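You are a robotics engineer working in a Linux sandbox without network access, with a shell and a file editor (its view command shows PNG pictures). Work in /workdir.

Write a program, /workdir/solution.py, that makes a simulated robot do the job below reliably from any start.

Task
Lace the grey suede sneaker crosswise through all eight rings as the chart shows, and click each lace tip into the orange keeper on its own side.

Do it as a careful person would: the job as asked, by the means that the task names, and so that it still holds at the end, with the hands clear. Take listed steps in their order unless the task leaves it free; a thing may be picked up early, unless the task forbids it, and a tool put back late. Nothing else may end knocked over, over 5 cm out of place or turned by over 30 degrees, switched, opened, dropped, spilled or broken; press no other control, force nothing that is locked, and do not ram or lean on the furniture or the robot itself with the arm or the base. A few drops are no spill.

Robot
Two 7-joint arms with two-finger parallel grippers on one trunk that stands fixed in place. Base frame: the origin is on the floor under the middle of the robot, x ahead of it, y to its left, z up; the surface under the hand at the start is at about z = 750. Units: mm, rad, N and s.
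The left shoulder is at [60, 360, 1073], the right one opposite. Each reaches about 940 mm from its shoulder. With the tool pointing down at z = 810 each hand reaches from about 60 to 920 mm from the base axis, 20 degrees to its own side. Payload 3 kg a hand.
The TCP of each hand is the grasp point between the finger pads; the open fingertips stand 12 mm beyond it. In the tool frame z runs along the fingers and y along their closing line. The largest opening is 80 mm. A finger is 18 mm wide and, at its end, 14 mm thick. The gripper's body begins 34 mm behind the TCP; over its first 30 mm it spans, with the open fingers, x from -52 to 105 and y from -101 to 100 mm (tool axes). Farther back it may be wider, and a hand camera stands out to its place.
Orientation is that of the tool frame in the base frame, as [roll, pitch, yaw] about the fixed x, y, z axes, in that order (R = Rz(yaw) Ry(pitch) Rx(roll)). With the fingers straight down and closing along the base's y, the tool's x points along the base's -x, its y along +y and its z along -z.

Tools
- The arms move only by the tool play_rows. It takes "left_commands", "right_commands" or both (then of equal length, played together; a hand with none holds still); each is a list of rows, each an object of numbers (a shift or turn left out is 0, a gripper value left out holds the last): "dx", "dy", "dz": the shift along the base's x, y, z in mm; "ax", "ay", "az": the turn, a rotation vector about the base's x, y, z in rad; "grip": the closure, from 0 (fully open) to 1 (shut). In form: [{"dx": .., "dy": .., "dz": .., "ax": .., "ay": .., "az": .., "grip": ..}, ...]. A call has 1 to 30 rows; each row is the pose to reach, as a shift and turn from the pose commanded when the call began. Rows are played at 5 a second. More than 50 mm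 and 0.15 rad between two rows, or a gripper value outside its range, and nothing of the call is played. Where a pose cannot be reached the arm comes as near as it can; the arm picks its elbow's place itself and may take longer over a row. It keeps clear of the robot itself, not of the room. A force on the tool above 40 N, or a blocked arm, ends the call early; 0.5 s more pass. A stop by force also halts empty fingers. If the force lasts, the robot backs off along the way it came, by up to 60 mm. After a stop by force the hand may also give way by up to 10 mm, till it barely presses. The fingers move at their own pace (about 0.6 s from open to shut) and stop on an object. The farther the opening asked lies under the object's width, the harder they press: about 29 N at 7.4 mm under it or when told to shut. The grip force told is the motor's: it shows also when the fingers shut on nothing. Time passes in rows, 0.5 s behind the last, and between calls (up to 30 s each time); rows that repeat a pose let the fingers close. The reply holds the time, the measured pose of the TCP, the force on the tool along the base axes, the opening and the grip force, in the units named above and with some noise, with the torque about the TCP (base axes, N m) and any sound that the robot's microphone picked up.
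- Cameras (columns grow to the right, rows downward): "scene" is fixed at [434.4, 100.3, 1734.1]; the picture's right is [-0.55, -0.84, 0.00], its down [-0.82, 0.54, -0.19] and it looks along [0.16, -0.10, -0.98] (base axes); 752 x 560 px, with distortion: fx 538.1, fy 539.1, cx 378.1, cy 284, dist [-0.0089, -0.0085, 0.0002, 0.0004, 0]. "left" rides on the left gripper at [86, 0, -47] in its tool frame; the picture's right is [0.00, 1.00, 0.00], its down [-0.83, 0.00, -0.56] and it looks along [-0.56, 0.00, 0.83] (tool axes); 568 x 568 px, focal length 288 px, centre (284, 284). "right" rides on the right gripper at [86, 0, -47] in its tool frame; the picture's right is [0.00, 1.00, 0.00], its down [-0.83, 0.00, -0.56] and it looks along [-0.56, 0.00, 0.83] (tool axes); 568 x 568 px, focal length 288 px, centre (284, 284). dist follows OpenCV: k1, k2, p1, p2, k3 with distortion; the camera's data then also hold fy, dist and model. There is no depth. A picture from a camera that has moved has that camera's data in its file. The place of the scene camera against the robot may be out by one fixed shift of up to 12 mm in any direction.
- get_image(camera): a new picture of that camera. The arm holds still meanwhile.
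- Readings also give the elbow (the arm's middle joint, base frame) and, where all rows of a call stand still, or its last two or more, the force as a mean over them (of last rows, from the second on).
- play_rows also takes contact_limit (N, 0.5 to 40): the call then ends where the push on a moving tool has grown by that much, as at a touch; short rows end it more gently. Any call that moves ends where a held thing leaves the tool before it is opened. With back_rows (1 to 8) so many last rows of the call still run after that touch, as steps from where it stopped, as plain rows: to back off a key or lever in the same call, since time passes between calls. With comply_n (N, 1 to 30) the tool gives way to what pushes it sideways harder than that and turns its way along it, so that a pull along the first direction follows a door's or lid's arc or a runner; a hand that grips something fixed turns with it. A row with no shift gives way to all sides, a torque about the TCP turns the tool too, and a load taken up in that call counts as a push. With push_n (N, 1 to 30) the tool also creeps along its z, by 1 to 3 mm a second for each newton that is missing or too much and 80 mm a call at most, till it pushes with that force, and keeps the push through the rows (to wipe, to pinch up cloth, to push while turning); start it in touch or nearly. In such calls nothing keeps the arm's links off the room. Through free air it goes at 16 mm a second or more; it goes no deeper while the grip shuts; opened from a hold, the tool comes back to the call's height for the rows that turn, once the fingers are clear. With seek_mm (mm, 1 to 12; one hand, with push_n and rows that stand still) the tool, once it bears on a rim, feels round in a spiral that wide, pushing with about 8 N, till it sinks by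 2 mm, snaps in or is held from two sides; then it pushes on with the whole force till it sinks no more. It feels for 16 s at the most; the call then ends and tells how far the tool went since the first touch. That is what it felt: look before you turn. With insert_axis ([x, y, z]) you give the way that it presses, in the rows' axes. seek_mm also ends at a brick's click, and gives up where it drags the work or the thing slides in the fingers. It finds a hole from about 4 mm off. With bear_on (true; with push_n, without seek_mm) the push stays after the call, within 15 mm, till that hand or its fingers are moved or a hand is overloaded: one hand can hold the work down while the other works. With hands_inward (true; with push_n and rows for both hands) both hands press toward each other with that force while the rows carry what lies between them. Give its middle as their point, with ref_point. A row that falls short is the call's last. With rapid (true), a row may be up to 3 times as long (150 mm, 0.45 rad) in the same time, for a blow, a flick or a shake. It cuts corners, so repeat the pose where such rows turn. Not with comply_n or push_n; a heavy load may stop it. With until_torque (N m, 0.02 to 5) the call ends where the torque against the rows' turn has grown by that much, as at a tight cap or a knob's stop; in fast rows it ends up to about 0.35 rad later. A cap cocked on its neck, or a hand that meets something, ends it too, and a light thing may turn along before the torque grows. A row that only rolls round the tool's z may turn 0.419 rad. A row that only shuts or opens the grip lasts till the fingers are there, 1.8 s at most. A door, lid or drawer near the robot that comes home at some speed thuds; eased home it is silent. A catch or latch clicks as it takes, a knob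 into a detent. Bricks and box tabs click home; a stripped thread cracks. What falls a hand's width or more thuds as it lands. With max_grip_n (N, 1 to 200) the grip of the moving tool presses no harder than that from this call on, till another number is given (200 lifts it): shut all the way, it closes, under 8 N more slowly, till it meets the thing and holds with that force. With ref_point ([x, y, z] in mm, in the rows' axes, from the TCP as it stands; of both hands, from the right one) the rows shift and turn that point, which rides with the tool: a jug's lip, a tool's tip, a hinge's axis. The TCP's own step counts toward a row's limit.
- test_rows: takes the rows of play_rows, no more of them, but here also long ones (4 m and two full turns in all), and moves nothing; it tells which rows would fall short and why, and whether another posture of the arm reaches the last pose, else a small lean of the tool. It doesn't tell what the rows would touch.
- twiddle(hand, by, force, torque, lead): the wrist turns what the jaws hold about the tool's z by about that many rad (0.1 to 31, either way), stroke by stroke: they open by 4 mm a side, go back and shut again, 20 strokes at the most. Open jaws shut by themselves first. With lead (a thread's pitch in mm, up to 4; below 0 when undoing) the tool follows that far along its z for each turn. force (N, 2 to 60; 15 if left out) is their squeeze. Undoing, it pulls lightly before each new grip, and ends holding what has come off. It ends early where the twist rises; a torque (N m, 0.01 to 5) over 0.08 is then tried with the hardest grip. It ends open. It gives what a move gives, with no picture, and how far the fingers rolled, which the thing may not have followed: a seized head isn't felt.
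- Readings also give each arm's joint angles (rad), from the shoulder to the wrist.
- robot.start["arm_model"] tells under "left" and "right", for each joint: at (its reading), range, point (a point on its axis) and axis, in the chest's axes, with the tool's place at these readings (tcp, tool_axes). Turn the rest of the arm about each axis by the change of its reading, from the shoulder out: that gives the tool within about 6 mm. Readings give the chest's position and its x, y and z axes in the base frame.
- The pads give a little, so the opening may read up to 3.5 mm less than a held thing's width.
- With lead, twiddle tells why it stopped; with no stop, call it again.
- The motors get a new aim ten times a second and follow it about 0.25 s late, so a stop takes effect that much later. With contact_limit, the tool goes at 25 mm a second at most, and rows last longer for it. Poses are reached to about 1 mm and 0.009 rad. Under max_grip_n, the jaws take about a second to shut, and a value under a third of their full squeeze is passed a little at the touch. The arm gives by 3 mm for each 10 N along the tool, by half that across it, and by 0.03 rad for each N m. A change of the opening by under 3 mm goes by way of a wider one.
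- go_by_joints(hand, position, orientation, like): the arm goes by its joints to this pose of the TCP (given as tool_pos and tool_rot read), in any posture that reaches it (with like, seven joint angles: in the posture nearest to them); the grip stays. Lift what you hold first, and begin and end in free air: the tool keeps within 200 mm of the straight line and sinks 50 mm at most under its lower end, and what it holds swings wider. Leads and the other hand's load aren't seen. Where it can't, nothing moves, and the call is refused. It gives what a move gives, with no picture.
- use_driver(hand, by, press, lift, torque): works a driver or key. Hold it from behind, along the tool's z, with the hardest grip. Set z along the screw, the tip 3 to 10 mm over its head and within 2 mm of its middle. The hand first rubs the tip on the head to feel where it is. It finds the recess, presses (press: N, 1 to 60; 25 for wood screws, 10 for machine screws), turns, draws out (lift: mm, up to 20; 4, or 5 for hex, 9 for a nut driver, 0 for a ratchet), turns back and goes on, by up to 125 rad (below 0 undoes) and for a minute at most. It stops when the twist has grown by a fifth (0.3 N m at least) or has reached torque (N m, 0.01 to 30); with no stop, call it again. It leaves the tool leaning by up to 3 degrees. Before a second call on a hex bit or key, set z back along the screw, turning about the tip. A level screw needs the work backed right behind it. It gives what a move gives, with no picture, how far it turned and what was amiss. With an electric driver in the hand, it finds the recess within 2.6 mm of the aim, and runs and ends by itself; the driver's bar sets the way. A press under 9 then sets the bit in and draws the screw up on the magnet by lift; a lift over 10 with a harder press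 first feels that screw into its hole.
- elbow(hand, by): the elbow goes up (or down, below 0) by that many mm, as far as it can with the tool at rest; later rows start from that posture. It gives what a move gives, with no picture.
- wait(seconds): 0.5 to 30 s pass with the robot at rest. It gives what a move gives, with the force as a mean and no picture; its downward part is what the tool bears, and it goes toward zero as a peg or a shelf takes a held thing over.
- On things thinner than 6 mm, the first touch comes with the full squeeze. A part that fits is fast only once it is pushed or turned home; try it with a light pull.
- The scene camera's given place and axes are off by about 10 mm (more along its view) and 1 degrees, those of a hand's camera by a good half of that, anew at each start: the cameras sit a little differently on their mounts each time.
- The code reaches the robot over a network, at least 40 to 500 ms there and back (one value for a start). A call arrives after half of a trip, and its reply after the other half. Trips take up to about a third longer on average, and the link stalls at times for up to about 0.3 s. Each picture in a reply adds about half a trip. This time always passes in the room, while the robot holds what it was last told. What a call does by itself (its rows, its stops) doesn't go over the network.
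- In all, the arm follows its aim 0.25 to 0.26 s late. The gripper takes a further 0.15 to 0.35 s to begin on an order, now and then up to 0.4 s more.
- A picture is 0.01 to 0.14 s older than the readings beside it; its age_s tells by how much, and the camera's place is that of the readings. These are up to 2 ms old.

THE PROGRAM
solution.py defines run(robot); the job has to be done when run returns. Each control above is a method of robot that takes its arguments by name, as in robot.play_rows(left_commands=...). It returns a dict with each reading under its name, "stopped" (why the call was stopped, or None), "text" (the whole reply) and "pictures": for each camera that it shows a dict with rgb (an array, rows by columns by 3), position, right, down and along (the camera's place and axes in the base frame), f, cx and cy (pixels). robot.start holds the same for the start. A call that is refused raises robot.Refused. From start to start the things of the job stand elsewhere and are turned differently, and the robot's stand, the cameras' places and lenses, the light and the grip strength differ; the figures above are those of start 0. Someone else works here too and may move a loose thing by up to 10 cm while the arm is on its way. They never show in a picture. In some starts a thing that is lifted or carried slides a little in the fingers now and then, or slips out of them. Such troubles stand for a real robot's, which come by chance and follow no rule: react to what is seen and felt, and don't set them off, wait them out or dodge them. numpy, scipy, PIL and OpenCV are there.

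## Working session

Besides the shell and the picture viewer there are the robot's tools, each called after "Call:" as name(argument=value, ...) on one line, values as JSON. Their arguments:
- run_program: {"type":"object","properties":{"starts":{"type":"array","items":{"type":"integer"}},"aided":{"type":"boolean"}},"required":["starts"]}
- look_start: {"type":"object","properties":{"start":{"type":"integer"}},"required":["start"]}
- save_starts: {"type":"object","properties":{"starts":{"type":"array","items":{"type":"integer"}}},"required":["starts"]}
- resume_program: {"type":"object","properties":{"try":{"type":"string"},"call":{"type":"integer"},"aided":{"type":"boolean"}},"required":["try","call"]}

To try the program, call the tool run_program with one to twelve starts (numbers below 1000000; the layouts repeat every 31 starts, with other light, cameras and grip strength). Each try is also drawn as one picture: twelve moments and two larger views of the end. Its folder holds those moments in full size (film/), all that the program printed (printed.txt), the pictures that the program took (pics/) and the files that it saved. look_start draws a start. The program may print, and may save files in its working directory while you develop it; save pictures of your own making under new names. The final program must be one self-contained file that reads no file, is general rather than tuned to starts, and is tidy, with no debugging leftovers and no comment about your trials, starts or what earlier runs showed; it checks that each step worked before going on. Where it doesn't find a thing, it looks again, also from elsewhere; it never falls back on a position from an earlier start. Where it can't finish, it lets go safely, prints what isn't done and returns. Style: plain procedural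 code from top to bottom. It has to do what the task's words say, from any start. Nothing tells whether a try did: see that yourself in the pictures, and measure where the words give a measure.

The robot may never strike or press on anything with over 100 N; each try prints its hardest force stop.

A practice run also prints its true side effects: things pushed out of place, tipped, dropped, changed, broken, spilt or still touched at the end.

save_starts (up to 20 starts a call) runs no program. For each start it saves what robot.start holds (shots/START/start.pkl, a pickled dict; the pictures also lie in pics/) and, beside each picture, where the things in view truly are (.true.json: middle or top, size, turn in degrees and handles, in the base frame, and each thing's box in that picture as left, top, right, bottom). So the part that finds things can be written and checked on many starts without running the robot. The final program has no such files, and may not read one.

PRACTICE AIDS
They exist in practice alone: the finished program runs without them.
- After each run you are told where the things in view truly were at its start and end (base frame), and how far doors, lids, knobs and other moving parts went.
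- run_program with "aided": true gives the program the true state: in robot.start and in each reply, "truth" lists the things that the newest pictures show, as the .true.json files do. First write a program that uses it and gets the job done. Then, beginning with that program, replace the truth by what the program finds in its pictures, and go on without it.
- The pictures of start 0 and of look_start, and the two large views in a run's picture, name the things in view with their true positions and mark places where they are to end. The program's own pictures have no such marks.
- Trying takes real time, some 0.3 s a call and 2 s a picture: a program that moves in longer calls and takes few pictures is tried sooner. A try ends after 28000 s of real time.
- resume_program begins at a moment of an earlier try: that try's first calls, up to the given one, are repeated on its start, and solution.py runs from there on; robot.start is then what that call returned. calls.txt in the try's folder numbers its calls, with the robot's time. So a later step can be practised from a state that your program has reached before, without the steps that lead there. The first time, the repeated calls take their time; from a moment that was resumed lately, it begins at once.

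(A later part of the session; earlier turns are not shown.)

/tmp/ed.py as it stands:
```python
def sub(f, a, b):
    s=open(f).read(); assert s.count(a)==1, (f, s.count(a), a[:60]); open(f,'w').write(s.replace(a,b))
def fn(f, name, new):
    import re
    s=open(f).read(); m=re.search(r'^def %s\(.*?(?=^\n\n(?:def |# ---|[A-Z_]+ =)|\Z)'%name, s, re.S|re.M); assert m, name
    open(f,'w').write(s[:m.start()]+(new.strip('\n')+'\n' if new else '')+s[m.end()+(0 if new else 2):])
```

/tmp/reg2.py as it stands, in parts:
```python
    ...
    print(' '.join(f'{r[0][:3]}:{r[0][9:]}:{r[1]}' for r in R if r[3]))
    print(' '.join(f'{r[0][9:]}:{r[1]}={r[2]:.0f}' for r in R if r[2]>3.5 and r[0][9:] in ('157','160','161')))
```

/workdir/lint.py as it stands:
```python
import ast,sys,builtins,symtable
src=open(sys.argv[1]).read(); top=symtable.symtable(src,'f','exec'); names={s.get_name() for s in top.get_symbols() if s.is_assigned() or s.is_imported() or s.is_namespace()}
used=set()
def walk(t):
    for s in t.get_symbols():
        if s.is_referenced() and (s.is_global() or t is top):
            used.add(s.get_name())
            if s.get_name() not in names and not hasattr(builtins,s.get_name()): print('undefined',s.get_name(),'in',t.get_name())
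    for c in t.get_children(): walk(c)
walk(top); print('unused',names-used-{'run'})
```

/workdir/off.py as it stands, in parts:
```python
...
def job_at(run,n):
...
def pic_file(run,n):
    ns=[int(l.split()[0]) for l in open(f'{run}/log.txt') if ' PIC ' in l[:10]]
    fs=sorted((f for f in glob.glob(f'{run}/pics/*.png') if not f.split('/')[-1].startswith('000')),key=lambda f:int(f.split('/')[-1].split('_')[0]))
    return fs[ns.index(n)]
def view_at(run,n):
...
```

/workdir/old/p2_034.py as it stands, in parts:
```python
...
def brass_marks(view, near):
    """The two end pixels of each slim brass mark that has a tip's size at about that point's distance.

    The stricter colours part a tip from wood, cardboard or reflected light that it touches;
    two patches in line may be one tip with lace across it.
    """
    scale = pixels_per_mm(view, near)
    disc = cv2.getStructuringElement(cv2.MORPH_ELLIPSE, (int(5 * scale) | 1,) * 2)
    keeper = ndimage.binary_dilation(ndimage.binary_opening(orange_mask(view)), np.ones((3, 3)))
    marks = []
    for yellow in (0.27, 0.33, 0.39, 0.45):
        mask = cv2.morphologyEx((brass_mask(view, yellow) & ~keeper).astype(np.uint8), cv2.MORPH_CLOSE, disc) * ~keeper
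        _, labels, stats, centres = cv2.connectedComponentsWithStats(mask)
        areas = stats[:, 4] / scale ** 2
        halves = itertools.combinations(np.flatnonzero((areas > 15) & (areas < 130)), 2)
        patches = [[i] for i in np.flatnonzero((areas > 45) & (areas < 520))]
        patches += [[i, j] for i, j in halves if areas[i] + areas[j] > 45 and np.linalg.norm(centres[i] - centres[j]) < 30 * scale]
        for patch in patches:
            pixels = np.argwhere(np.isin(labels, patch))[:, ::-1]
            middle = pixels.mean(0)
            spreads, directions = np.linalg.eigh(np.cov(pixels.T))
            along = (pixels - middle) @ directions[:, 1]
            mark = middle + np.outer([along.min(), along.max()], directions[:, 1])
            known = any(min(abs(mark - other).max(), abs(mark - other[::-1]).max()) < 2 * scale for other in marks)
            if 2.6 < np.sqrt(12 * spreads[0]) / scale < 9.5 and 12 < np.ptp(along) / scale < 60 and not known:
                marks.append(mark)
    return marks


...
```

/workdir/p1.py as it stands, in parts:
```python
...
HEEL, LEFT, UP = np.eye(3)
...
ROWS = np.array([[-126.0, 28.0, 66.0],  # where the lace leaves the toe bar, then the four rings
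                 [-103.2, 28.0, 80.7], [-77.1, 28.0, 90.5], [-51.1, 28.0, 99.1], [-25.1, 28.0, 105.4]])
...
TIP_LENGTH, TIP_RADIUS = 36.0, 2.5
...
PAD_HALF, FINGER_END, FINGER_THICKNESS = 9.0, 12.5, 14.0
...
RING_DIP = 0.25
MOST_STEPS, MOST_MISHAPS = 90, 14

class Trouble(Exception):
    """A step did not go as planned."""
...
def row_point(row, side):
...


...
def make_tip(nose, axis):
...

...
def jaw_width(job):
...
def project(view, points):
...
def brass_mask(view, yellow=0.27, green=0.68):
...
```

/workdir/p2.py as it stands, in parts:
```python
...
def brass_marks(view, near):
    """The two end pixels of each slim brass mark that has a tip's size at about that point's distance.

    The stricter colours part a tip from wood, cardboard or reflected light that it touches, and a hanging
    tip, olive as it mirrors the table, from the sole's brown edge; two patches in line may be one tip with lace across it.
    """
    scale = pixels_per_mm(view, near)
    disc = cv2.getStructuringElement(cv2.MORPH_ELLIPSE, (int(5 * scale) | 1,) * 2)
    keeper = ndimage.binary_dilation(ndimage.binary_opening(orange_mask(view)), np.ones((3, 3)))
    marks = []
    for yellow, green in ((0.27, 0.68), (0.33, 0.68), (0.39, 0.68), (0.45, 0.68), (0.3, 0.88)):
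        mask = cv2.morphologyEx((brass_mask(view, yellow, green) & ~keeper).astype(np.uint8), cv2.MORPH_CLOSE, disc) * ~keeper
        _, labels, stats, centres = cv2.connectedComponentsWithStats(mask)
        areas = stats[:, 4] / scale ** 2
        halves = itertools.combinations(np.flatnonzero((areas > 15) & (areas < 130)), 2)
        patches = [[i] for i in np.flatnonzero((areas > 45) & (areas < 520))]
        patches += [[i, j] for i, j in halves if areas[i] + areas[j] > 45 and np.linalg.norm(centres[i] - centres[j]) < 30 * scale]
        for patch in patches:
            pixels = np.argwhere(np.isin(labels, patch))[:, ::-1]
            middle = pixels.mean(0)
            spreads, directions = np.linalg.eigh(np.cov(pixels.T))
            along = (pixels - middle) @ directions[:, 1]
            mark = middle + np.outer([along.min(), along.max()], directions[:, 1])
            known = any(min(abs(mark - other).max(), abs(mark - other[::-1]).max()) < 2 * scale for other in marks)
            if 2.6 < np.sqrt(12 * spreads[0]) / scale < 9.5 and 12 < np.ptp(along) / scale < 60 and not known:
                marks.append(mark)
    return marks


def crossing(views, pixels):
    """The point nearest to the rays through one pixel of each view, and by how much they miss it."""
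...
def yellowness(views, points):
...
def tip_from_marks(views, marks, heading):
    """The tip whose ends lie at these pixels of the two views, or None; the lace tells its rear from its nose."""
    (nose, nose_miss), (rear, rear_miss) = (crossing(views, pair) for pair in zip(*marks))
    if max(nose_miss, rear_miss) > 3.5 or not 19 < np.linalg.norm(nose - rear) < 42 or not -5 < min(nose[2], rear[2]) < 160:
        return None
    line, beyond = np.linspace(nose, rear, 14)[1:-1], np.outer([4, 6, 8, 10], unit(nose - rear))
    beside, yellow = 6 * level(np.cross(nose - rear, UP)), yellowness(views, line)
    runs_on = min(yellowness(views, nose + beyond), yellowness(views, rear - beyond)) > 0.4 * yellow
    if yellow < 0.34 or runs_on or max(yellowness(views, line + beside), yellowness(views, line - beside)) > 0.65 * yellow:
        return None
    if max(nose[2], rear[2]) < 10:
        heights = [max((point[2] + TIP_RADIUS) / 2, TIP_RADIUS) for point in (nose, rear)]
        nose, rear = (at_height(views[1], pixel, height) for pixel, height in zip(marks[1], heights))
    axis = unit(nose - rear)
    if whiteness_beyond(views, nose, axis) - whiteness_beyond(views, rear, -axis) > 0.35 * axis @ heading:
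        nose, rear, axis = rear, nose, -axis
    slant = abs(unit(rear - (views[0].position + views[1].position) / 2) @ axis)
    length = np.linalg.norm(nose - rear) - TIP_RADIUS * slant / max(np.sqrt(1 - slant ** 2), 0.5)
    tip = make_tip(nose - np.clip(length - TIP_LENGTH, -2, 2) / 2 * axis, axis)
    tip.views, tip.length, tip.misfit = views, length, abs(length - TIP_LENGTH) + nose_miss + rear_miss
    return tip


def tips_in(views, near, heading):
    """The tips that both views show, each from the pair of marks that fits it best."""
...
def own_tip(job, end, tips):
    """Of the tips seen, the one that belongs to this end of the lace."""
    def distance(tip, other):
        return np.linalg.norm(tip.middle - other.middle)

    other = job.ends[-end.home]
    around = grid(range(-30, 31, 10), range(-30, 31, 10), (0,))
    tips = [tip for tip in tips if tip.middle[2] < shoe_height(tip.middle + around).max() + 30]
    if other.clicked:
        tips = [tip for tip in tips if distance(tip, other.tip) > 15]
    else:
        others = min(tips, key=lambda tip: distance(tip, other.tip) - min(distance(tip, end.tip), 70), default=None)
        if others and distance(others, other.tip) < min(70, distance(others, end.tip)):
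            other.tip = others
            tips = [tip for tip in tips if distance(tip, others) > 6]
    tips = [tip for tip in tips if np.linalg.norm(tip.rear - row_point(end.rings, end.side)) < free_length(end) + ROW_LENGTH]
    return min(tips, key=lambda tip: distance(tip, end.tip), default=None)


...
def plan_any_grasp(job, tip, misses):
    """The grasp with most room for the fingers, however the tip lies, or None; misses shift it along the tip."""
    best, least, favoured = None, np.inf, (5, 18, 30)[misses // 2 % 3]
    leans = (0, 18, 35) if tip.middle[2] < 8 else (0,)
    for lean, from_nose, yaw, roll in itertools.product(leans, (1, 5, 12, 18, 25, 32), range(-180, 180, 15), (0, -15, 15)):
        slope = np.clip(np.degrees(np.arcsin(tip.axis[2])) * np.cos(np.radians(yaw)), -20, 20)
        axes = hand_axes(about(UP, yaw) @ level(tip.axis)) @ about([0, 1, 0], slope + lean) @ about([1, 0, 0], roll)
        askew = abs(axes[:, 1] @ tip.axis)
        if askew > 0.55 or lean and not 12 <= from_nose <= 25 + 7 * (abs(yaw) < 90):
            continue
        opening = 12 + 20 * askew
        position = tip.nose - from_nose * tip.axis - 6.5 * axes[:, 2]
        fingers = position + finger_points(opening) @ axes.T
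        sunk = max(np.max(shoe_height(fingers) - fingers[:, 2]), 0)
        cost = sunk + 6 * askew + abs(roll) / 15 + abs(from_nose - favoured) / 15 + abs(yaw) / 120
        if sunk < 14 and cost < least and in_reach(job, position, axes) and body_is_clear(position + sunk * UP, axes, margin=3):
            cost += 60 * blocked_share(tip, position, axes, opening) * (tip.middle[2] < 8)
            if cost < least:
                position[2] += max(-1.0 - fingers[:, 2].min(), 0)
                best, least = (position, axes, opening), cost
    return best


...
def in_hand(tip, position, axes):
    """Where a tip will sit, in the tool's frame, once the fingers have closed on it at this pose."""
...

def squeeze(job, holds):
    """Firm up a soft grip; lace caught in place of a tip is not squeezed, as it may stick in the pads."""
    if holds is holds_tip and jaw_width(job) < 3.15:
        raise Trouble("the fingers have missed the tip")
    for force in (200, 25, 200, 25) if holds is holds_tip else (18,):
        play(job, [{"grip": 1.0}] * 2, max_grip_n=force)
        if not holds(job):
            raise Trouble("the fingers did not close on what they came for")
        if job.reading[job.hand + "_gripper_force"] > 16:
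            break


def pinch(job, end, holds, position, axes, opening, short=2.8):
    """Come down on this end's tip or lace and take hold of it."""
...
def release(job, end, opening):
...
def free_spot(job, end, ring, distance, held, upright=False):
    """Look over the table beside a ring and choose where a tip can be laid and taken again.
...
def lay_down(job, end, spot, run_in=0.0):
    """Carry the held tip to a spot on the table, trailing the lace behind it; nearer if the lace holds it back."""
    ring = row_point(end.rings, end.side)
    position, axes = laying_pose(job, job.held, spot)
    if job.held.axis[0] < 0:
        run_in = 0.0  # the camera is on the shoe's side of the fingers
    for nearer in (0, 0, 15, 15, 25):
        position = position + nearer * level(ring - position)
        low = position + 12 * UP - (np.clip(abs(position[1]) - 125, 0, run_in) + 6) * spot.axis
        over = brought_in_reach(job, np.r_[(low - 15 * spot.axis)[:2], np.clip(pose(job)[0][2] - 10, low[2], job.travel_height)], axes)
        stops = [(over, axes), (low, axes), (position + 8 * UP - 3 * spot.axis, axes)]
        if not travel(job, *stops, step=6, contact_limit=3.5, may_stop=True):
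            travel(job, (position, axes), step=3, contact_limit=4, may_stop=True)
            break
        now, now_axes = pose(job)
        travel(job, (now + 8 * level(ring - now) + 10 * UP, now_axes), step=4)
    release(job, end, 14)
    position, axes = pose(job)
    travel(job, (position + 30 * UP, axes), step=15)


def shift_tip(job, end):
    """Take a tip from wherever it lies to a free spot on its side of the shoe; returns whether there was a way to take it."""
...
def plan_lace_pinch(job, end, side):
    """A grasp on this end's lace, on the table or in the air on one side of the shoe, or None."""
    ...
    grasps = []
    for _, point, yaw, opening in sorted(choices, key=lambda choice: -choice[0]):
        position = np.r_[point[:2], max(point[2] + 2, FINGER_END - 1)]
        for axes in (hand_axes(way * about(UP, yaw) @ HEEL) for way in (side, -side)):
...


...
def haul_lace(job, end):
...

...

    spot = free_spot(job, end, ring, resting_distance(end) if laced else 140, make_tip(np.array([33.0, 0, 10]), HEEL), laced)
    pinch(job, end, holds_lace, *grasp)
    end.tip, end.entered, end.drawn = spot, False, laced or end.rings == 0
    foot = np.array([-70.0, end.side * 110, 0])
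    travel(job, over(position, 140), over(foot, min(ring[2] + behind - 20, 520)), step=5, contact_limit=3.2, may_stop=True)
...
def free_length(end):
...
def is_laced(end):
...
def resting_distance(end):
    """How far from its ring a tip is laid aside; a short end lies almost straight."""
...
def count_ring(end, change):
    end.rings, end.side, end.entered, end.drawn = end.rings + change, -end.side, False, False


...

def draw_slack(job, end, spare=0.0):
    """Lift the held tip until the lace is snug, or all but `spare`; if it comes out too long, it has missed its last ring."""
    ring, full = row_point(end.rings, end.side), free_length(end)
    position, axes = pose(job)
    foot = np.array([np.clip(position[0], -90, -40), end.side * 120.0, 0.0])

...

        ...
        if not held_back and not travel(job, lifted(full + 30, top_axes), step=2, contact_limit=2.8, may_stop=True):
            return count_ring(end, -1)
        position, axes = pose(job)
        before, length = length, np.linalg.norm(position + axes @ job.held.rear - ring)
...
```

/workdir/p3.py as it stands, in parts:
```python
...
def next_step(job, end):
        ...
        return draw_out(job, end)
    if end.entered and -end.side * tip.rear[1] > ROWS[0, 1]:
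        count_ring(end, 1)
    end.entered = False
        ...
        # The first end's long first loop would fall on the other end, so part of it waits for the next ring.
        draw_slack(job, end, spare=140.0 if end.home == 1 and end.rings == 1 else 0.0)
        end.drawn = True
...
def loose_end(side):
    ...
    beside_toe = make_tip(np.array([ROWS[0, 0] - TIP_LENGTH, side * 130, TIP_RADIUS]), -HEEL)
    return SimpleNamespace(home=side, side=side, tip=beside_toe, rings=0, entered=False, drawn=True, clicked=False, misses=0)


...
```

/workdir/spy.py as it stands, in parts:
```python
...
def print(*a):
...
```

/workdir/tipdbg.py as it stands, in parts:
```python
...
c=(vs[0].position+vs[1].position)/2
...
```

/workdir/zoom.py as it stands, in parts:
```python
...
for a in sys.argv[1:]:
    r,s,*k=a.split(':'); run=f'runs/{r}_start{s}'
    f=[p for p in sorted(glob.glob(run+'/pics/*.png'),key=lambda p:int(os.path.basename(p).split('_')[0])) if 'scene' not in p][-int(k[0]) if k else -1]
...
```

View /tmp/m.png

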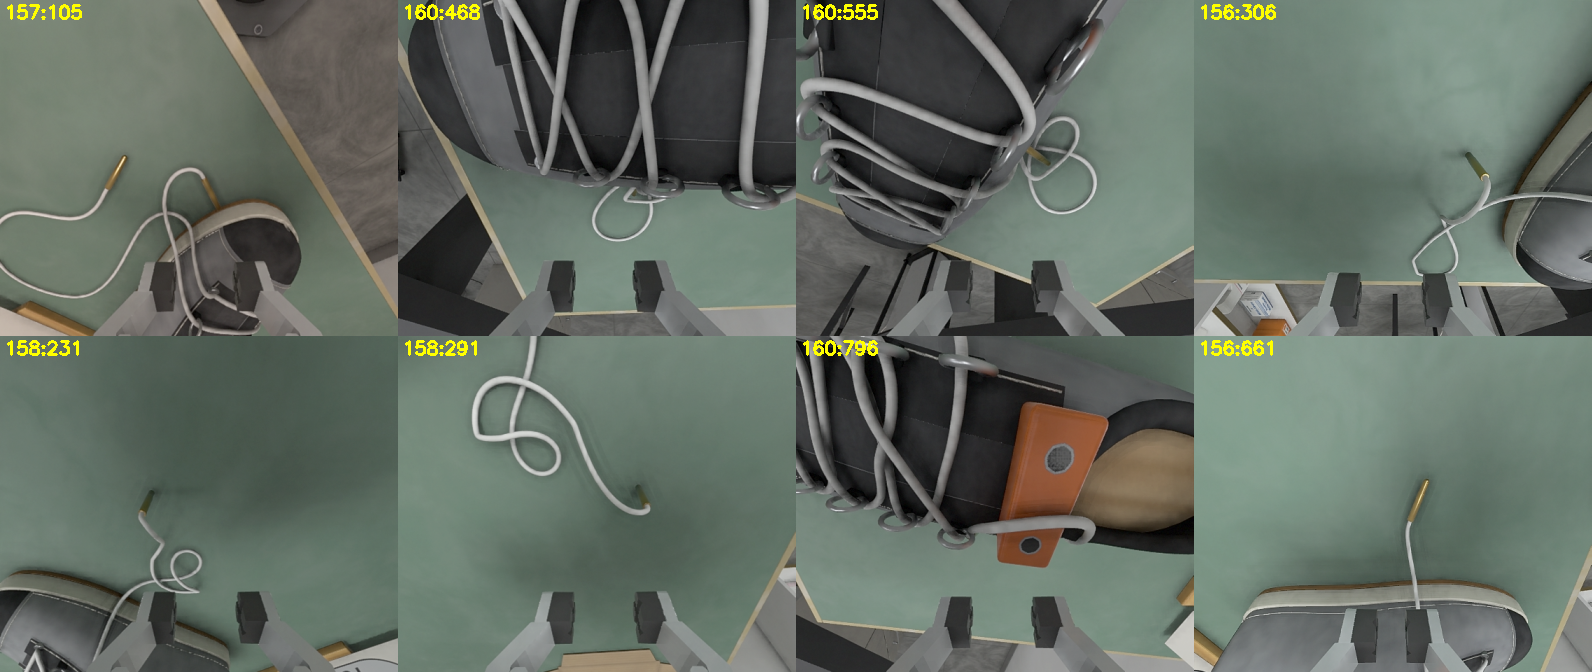

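```bash
cd /workdir && cp old/p2_034.py p2.py && cp old/p1_034.py p1.py && python3 - <<'E'
import sys; sys.path.insert(0,'/tmp')
from ed import *
sub('p2.py','''def squeeze(job, holds):
''','''def squeeze(job, holds):
    """Firm up a soft grip; lace caught in place of a tip is not squeezed, as it may stick in the pads."""
    if holds is holds_tip and jaw_width(job) < 3.15:
        raise Trouble("the fingers have missed the tip")
''')
sub('p2.py','''    The stricter colours part a tip from wood, cardboard or reflected light that it touches;
    two patches in line may be one tip with lace across it.
''','''    The stricter colours part a tip from wood, cardboard or reflected light that it touches, and leaving out
    thin lines parts it from the sole's brown edge; two patches in line may be one tip with lace across it.
''')
sub('p2.py','''    marks = []
    for yellow in (0.27, 0.33, 0.39, 0.45):
        mask = cv2.morphologyEx((brass_mask(view, yellow) & ~keeper).astype(np.uint8), cv2.MORPH_CLOSE, disc) * ~keeper
''','''    masks = [brass_mask(view, yellow) for yellow in (0.27, 0.33, 0.39, 0.45)]
    if abs(near[1]) < 100 and near[2] < 75:
        masks.append(ndimage.binary_opening(masks[0], np.ones((int(2.5 * scale) + 1,) * 2)))
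    marks = []
    for brass in masks:
        mask = cv2.morphologyEx((brass & ~keeper).astype(np.uint8), cv2.MORPH_CLOSE, disc) * ~keeper
''')
sub('p2.py','''    leans = (0, 18, 35) if tip.middle[2] < 8 else (0,)
''','''    low = tip.middle[2] < 8
    leans = (0, 18, 35) if low else (0, 25, -25, 50, -50)
''')
sub('p2.py','''if askew > 0.55 or lean and not''','''if askew > 0.55 or low and lean and not''')
sub('p2.py','''abs(from_nose - favoured) / 15 + abs(yaw) / 120
''','''abs(from_nose - favoured) / 15 + abs(yaw) / 120 + abs(lean) / 20 * (not low)
''')
sub('p2.py''','''opening) * (tip.middle[2] < 8)''','''opening) * low''')
# which tip is it?
sub('p2.py','''    end.rings, end.side, end.entered, end.drawn = end.rings + change, -end.side, False, False
''','''    end.rings, end.side = end.rings + change, -end.side
    end.entered = end.drawn = end.strayed = False


def has_left_ring(end, margin):
    return end.entered and -end.side * end.tip.rear[1] > ROWS[0, 1] + margin
''')
sub('p2.py','''def draw_slack(job, end, spare=0.0):
    """Lift the held tip until the lace is snug, or all but `spare`; if it comes out too long, it has missed its last ring."""
    ring, full = row_point(end.rings, end.side), free_length(end)
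''','''def put_back_other_tip(job, end):
    other = job.ends[-end.home]
    ring = row_point(other.rings, other.side)
    end.tip = other.tip
    lay_down(job, other, free_spot(job, other, ring, resting_distance(other), job.held, is_laced(other)), run_in=60)
    raise Trouble("the other end's tip was taken")


def draw_slack(job, end, spare=0.0):
    """Lift the held tip until the lace is snug, or all but `spare`; its length tells of a missed ring or the wrong tip."""
    ring, full = row_point(end.rings, end.side), free_length(end)
    other = job.ends[-end.home]
    side_by_side = other.side == end.side and not other.clicked
''')
sub('p2.py','''            return count_ring(end, -1)
''','''            if end.strayed and side_by_side and other.rings < end.rings:
                put_back_other_tip(job, end)
            return count_ring(end, -1)
''')
sub('p2.py','''    other = job.ends[-end.home]
    if other.side == end.side and not other.clicked:
        ring = row_point(other.rings, other.side)
        if abs(np.linalg.norm(position + axes @ job.held.rear - ring) - free_length(other)) < 15:
            end.tip = other.tip
            lay_down(job, other, free_spot(job, other, ring, resting_distance(other), job.held, is_laced(other)), run_in=60)
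            raise Trouble("the other end's tip was taken")
''','''    from_other_ring = np.linalg.norm(position + axes @ job.held.rear - row_point(other.rings, other.side))
    if side_by_side and abs(from_other_ring - free_length(other)) < 15:
        put_back_other_tip(job, end)
''')
sub('p2.py','''    end.tip, end.entered, end.drawn = spot, False, laced or end.rings == 0
''','''    end.tip, end.entered, end.drawn, end.strayed = spot, False, laced or end.rings == 0, True
''')
sub('p3.py','''    if end.entered and -end.side * tip.rear[1] > ROWS[0, 1]:
''','''    if has_left_ring(end, margin=0):
''')
sub('p3.py','''if end.home == 1 and end.rings == 1 else''','''if end.home == 1 and end.rings == 1 and not end.strayed else''')
sub('p3.py','''        release(job, end, 14)
        if not end.entered:
''','''        release(job, end, 14)
        if has_left_ring(end, margin=6):
            count_ring(end, 1)
        if not end.entered:
            end.drawn, end.strayed = end.drawn and end.rings != 1, True
''')
sub('p3.py','''    return SimpleNamespace(home=side, side=side, tip=beside_toe, rings=0, entered=False, drawn=True, clicked=False, misses=0)
''','''    return SimpleNamespace(home=side, side=side, tip=beside_toe, rings=0, misses=0,
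                           entered=False, drawn=True, strayed=False, clicked=False)
''')
E
python3 /tmp/reg2.py beside; cat > /tmp/d2.py <<'E'
import sys,time; sys.path.insert(0,'/workdir')
from off import *
run='runs/035_start160'; job=job_at(run,847); t=job.ends[-1].tip; t.views=[view_at(run,844),view_at(run,846)]
for tip in (t, make_tip(np.array([-53,57,32.]),[0,.29,-.96]), make_tip(np.array([35,53,36.]),[0,.2,-.96]), make_tip(np.array([50,5,20.]),[0.5,.2,-.8])):
  tip.views=t.views
  for m in (0,2,4):
    t0=time.time(); g=plan_any_grasp(job,tip,m)
    print(tip.middle, None if g is None else (g[0], (100*g[1][:,2]).round(), (100*g[1][:,0]).round(), round(g[2]), in_hand(tip,*g[:2]).axis), '%.1f'%(time.time()-t0))
E
python3 /tmp/d2.py
```

```text
1305 median 1.6780170190479302 >2.5: 195 >12: 81 false 26
031:33:309 031:33:313 031:33:484 031:36:442 031:36:446 031:37:620 031:41:582 031:46:416 031:49:509 031:50:407 031:51:538 035:155:320 035:156:491 035:157:76 035:157:109 035:157:335 035:157:359 035:157:415 035:157:707 035:158:512 035:158:527 035:160:385 035:161:706 035:161:871 035:162:340 035:165:26
157:105=4 157:113=84 157:130=4 157:158=83 157:207=83 157:649=99 157:653=7 157:661=99 157:665=99 157:669=4 157:673=4 160:468=99 160:472=99 160:476=99 160:480=99 160:543=99 160:547=99 160:551=99 160:555=6 160:563=5 160:571=6 160:579=7 160:796=99 160:804=99 160:881=99 160:889=99 160:914=99 160:966=99 160:974=99 160:1053=99 160:1061=99 160:1086=99 160:1138=99 160:1146=99 160:1171=99 160:1223=99 160:1231=99 160:1308=99 160:1316=99 160:1342=99 161:186=99 161:457=7 161:484=99 161:488=99 161:492=99 161:496=99 161:575=99 161:595=99 161:599=99 161:628=99 161:632=99 161:641=99 161:683=99
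[-18.2 -45.4  74.1] (array([-19.4, -47.3,  84.9]), array([  8.,  73., -68.]), array([ 17., -69., -71.]), 14, array([0.9, 0. , 0.3])) 0.4
[-18.2 -45.4  74.1] (array([-19.4, -47.3,  84.9]), array([  8.,  73., -68.]), array([ 17., -69., -71.]), 14, array([0.9, 0. , 0.3])) 0.4
[-18.2 -45.4  74.1] (array([-19.4, -47.3,  84.9]), array([  8.,  73., -68.]), array([ 17., -69., -71.]), 14, array([0.9, 0. , 0.3])) 0.5
[-53.   51.8  49.2] None 0.4
[-53.   51.8  49.2] None 0.4
[-53.   51.8  49.2] None 0.4
[35.  49.3 53.6] None 0.4
[35.  49.3 53.6] None 0.4
[35.  49.3 53.6] None 0.4
[40.7  1.3 34.9] None 0.3
[40.7  1.3 34.9] None 0.3
[40.7  1.3 34.9] None 0.3
```

```bash
cd /workdir && python3 - <<'E'
import sys; sys.path.insert(0,'/tmp')
from ed import *
sub('p2.py','''    leans = (0, 18, 35) if low else (0, 25, -25, 50, -50)
    for lean, from_nose, yaw, roll in itertools.product(leans, (1, 5, 12, 18, 25, 32), range(-180, 180, 15), (0, -15, 15)):
''','''    leans, offsets = ((0, 18, 35), (0,)) if low else ((0, 20, -20, 45, -45), (0, 7, -7))
    for lean, offset, from_nose, yaw, roll in itertools.product(leans, offsets, (1, 5, 12, 18, 25, 32), range(-180, 180, 15), (0, -15, 15)):
''')
sub('p2.py','''from_nose * tip.axis - 6.5 * axes[:, 2]
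''','''from_nose * tip.axis - axes @ [offset, 0, 6.5]
''')
sub('p2.py',''' + abs(yaw) / 120 + abs(lean) / 20 * (not low)
''',''' + abs(yaw) / 120
        cost += abs(offset) + abs(lean) / 20 * (not low)
''')
E
python3 /tmp/d2.py
```

```text
[-18.2 -45.4  74.1] (array([-16.6, -60.9,  62.3]), array([  0.,  34., -94.]), array([ -1., -94., -34.]), 14, array([ 0.7, -0. ,  0.7])) 1.1
[-18.2 -45.4  74.1] (array([-16.6, -60.9,  62.3]), array([  0.,  34., -94.]), array([ -1., -94., -34.]), 14, array([ 0.7, -0. ,  0.7])) 1.1
[-18.2 -45.4  74.1] (array([-16.6, -60.9,  62.3]), array([  0.,  34., -94.]), array([ -1., -94., -34.]), 14, array([ 0.7, -0. ,  0.7])) 1.1
[-53.   51.8  49.2] (array([-53. ,  60.5,  50. ]), array([   0.,    0., -100.]), array([  0., 100.,   0.]), 12, array([ 0.3, -0. ,  1. ])) 1.2
[-53.   51.8  49.2] (array([-53. ,  60.5,  50. ]), array([   0.,    0., -100.]), array([  0., 100.,   0.]), 12, array([ 0.3, -0. ,  1. ])) 1.2
[-53.   51.8  49.2] (array([-53. ,  60.5,  50. ]), array([   0.,    0., -100.]), array([  0., 100.,   0.]), 12, array([ 0.3, -0. ,  1. ])) 1.2
[35.  49.3 53.6] None 1.2
[35.  49.3 53.6] None 1.1
[35.  49.3 53.6] None 1.2
[40.7  1.3 34.9] None 1.0
[40.7  1.3 34.9] None 1.0
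[40.7  1.3 34.9] None 1.0
```

```bash
cd /workdir && cat tipdbg.py | head -30; cat > /tmp/d3.py <<'E'
import sys; sys.path.insert(0,'/workdir')
from off import *
ims=[]
for a in sys.argv[1:]:
    s,n=a.split(':'); run='runs/035_start'+s; n=int(n)
    L=[l for l in open(run+'/log.txt') if l.startswith(f'{n} PIC')][0]; tr=[np.array(c[0]) for c in ast.literal_eval(L[L.index('['):])]
    vs=[view_at(run,n-2),view_at(run,n)]; c=(vs[0].position+vs[1].position)/2+vs[0].axes[:,2]*[1,1,0]*110
    mid=min(tr,key=lambda t:np.linalg.norm((t-c)[:2])); row=[]
    ms=[[m for m in brass_marks(v,mid) if np.linalg.norm(m.mean(0)-project(v,mid))<40] for v in vs]
    print(a,mid,[len(m) for m in ms])
    for m0 in ms[0]:
        for m1 in ms[1]:
            for o in (1,-1):
                (p,e),(q,f)=(crossing(vs,pair) for pair in zip(m0,m1[::o]))
                if max(e,f)<8: 
                    line=np.linspace(p,q,14)[1:-1]; t=tip_from_marks(vs,(m0,m1[::o]),HEEL)
                    print('  ',p,q,'%.1f %.1f len %.1f yellow %.2f'%(e,f,np.linalg.norm(p-q),yellowness(vs,line)), t and t.misfit)
    for v in vs:
        p=project(v,mid).astype(int); c=(slice(max(p[1]-40,0),max(p[1]-40,0)+80),slice(max(p[0]-40,0),max(p[0]-40,0)+80))
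        row+=[(255*(v.rgb[c][:,:,::-1]/255.)**0.6).astype(np.uint8),np.repeat(brass_mask(v)[c][...,None],3,2).astype(np.uint8)*255]
    ims.append(np.hstack(row))
while len(ims)%2: ims.append(ims[0]*0)
cv2.imwrite('/tmp/m.png',cv2.resize(np.vstack([np.hstack(ims[i:i+2]) for i in range(0,len(ims),2)]),None,fx=2.2,fy=2.2,interpolation=0))
E
python3 /tmp/d3.py 156:306 156:310 156:318 158:231 158:235 158:291 158:299 158:421
```

```text
import sys,off
from off import *
# tipdbg.py run n : the pair of pictures ending at call n
run='runs/'+sys.argv[1]; n=int(sys.argv[2]); ns=[int(l.split()[0]) for l in open(f'{run}/log.txt') if ' PIC ' in l[:10]]
n=min(ns,key=lambda k:abs(k-n)); a=ns[ns.index(n)-1]
vs=[view_at(run,a),view_at(run,n)]; job=job_at(run,n-1)
for e in job.ends.values(): print(e.home,e.rings,e.tip.middle)
c=(vs[0].position+vs[1].position)/2
e=min(job.ends.values(),key=lambda e:np.linalg.norm((e.tip.middle-c)[:2]))
for v in vs: print([m.round().tolist() for m in brass_marks(v,e.tip.middle)])
for t in tips_in(vs,e.tip.middle,e.tip.axis): print('tip',t.middle,t.axis,t.length)
cv2.imwrite('/tmp/m.png',np.hstack([np.where(brass_mask(v)[...,None],[255,0,255],v.rgb[...,::-1]).astype(np.uint8) for v in vs]))
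156:306 [-106.  102.   18.] [0, 1]
156:310 [-106.  102.   18.] [1, 0]
156:318 [-106.  102.   18.] [1, 1]
   [-106.4  104.    13.4] [-107.2  103.1   36.5] 0.1 0.8 len 23.1 yellow 0.45 17.484182077168374
158:231 [-110.  184.   18.] [1, 1]
   [-111.2  185.3   11.5] [-110.7  184.7   34.9] 0.1 0.6 len 23.4 yellow 0.48 17.339299165510603
158:235 [-110.  184.   18.] [0, 0]
158:291 [-112.  183.   18.] [0, 0]
158:299 [-112.  183.   18.] [0, 0]
158:421 [-48. 298.   3.] [1, 1]
   [-71.8 301.3   8.4] [-27.1 299.1  -5.4] 6.1 1.9 len 46.8 yellow 0.51 None
```

View /tmp/m.png

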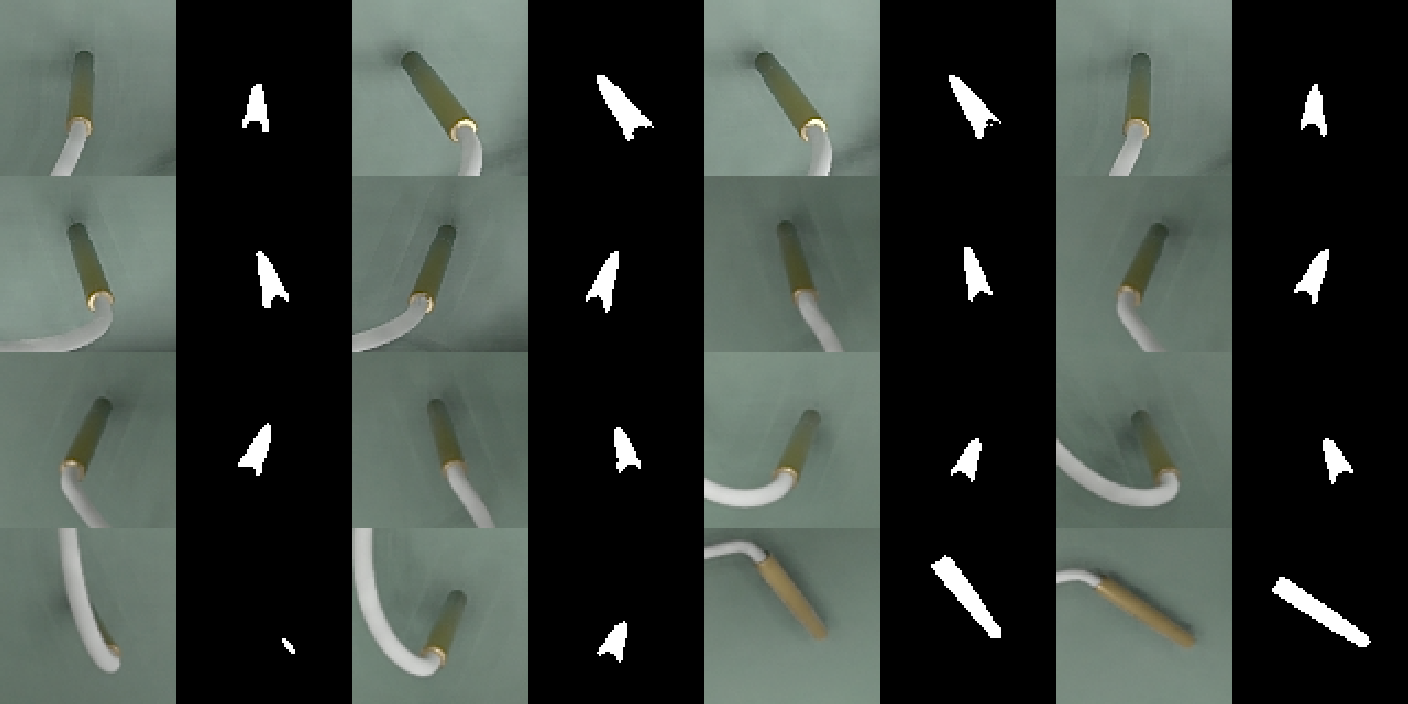

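```bash
cd /workdir && python3 - <<'E'
import sys; sys.path.insert(0,'/tmp')
from ed import *
sub('p2.py','''    tip = make_tip(nose - np.clip(length - TIP_LENGTH, -2, 2) / 2 * axis, axis)
''','''    if axis[2] < -0.75 and length < 30:
        # The lower part of a tip that points down mirrors the table and is not seen as brass.
        nose, length = rear + (TIP_LENGTH + 2) * axis, 30
    tip = make_tip(nose - np.clip(length - TIP_LENGTH, -2, 2) / 2 * axis, axis)
''')
sub('p2.py','''(areas > 45) & (areas < 520)''','''(areas > 30) & (areas < 520)''')
sub('p2.py','''12 < np.ptp(along) / scale < 60''','''9 < np.ptp(along) / scale < 60''')
sub('p2.py','''max(point[2] + 2, FINGER_END - 1)]''','''max(point[2] - 9, FINGER_END - 1)]''')
sub('p2.py','''pinch(job, end, holds_lace, *grasp)''','''pinch(job, end, holds_lace, *grasp, short=8)''')
E
sed -i "s/('157','160','161')/('156','158')/" /tmp/reg2.py; python3 /tmp/reg2.py steep; python3 - <<'E'
import pickle
a,b=(pickle.load(open(f'/tmp/reg_{n}.pkl','rb')) for n in('beside','steep'))
print([(x[0],x[1],round(x[2]),round(y[2])) for x,y in zip(a,b) if abs(x[2]-y[2])>1])
E
```

```text
1305 median 1.6780170190479302 >2.5: 195 >12: 68 false 40
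031:33:309 031:33:313 031:33:484 031:35:239 031:36:73 031:36:442 031:36:446 031:37:620 031:41:582 031:42:74 031:42:194 031:42:565 031:46:416 031:46:424 031:49:509 031:50:407 031:51:538 031:51:564 031:54:240 031:54:371 035:155:129 035:155:320 035:156:491 035:157:76 035:157:109 035:157:335 035:157:359 035:157:415 035:157:707 035:158:512 035:158:527 035:160:385 035:160:830 035:160:1000 035:160:1257 035:161:706 035:161:871 035:162:340 035:165:26 035:165:798
156:310=5 156:314=4 156:355=4 156:661=99 156:721=99 156:725=8 158:231=4 158:235=4 158:291=4 158:295=4 158:299=99 158:303=4 158:421=99 158:486=99
[('035_start156', 306, 99, 3), ('035_start156', 310, 99, 5), ('035_start156', 314, 7, 4), ('035_start156', 318, 99, 3), ('035_start156', 322, 99, 3), ('035_start156', 326, 99, 3), ('035_start156', 331, 99, 3), ('035_start156', 355, 9, 4), ('035_start158', 231, 99, 4), ('035_start158', 235, 99, 4), ('035_start158', 239, 99, 2), ('035_start158', 243, 99, 3), ('035_start158', 291, 99, 4), ('035_start158', 295, 99, 4), ('035_start158', 303, 99, 4), ('035_start161', 453, 2, 4), ('035_start161', 457, 7, 4)]
```

```bash
cd /workdir && cat > /tmp/d4.py <<'E'
import sys; sys.path.insert(0,'/workdir')
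from off import *
for a in sys.argv[1:]:
    r,s,n=a.split(':'); run=f'runs/{r}_start'+s; n=int(n)
    P=[l for l in open(run+'/log.txt') if ' PIC ' in l[:10]]; i=[k for k,l in enumerate(P) if l.startswith(f'{n} PIC')][0]
    L=P[i]; tr=[np.array(c[0]) for c in ast.literal_eval(L[L.index('['):])]
    vs=[view_at(run,int(P[i-1].split()[0])),view_at(run,n)]; c=(vs[0].position+vs[1].position)/2+vs[0].axes[:,2]*[1,1,0]*110
    job=job_at(run,n-1); e=min(job.ends.values(),key=lambda e:np.linalg.norm((e.tip.middle-c)[:2]))
    want=[t for t in tr if np.linalg.norm((t-c)[:2])<60 and t[2]>-5 and not(t[2]>125)]; mid=want[0] if want else e.tip.middle
    print(a,mid,[(t.middle.round().tolist(),(t.axis*10).round().tolist(),round(t.length),round(t.misfit,1)) for t in tips_in(vs,mid,e.tip.axis) if min(np.linalg.norm(t.middle-q) for q in tr)>12])
E
python3 /tmp/d4.py 031:35:239 031:36:73 031:42:74 031:42:194 031:42:565 031:46:424 031:51:564 031:54:240 031:54:371 035:155:129 035:160:830 035:165:798
```

```text
031:35:239 [-49. 142.   3.] [([32.0, 40.0, 99.0], [2.0, -10.0, -2.0], 35, np.float64(3.8))]
031:36:73 [-155. -186.    7.] [([-154.0, -134.0, 62.0], [-6.0, -6.0, 5.0], 37, np.float64(5.4))]
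031:42:74 [-120. -192.    4.] [([-122.0, -82.0, 24.0], [5.0, -7.0, 5.0], 36, np.float64(3.4))]
031:42:194 [-104. -189.    4.] [([-121.0, -75.0, 20.0], [6.0, -7.0, 4.0], 33, np.float64(3.2))]
031:42:565 [-82. 224.   4.] [([-84.0, 128.0, 48.0], [-8.0, 6.0, 3.0], 26, np.float64(10.6))]
031:46:424 [-35. 152.   4.] [([-60.0, 141.0, 85.0], [-4.0, 7.0, 7.0], 34, np.float64(7.9))]
031:51:564 [-102.  282.   10.] [([-99.0, 275.0, 115.0], [0.0, 9.0, 5.0], 30, np.float64(8.0))]
031:54:240 [-22. 139.   3.] [([36.0, 53.0, 103.0], [-0.0, 10.0, 2.0], 36, np.float64(3.4))]
031:54:371 [ -76. -135.    3.] [([27.0, -44.0, 101.0], [3.0, 9.0, -1.0], 31, np.float64(7.4))]
035:155:129 [-80. 142.   3.] [([-99.0, 70.0, 16.0], [-7.0, -5.0, -5.0], 34, np.float64(2.8))]
035:160:830 [-18.3 -45.3  72.9] [([92.0, -0.0, 100.0], [3.0, -1.0, -9.0], 30, np.float64(8.2))]
035:165:798 [-172.5 -142.7    2.5] [([-149.0, -207.0, 81.0], [6.0, -7.0, 4.0], 26, np.float64(12.6))]
```

```bash
cd /workdir && sed -i 's/(areas > 30) & (areas < 520)/(areas > 45) \& (areas < 520)/' p2.py && python3 /tmp/reg2.py steep45 | cut -c1-400; sed -i 's/(areas > 45) & (areas < 520)/(areas > 30) \& (areas < 520)/; s/9 < np.ptp(along)/12 < np.ptp(along)/' p2.py && python3 /tmp/reg2.py steep12 | cut -c1-400
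```

```text
1305 median 1.6780170190479302 >2.5: 195 >12: 75 false 27
031:33:309 031:33:313 031:33:484 031:36:442 031:36:446 031:37:620 031:41:582 031:46:416 031:49:509 031:50:407 031:51:538 035:155:320 035:156:491 035:157:76 035:157:109 035:157:335 035:157:359 035:157:415 035:157:707 035:158:512 035:158:527 035:160:385 035:160:1257 035:161:706 035:161:871 035:162:340 035:165:26
156:306=99 156:310=99 156:314=4 156:661=99 156:721=99 156:725=8 158:231=4 158:235=99 158:239=99 158:291=99 158:295=99 158:299=99 158:303=99 158:421=99 158:486=99
1305 median 1.6780170190479302 >2.5: 195 >12: 75 false 34
031:33:309 031:33:313 031:33:484 031:36:73 031:36:442 031:36:446 031:37:620 031:41:582 031:42:74 031:42:194 031:42:565 031:46:416 031:46:424 031:49:509 031:50:407 031:51:538 031:51:564 035:155:129 035:155:320 035:156:491 035:157:76 035:157:109 035:157:335 035:157:359 035:157:415 035:157:707 035:158:512 035:158:527 035:160:385 035:161:706 035:161:871 035:162:340 035:165:26 035:165:798
156:306=99 156:310=99 156:314=4 156:661=99 156:721=99 156:725=8 158:231=4 158:235=99 158:239=99 158:291=99 158:295=99 158:299=99 158:303=99 158:421=99 158:486=99
```

```bash
cd /workdir && sed -i 's/(areas > 30) & (areas < 520)/(areas > 45) \& (areas < 520)/; s/12 < np.ptp(along)/9 < np.ptp(along)/' p2.py && grep -n "areas < 520\|np.ptp(along)" p2.py && sed -i 's/^MOST_MISHAPS = 9/MOST_MISHAPS = 11/' spy.py && ./mk.sh x_drop.py && cat p1.py p2.py p3.py > /tmp/s.py && python3 lint.py /tmp/s.py
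```

```text
47:        patches = [[i] for i in np.flatnonzero((areas > 45) & (areas < 520))]
56:            if 2.6 < np.sqrt(12 * spreads[0]) / scale < 9.5 and 9 < np.ptp(along) / scale < 60 and not known:
unused set()
```

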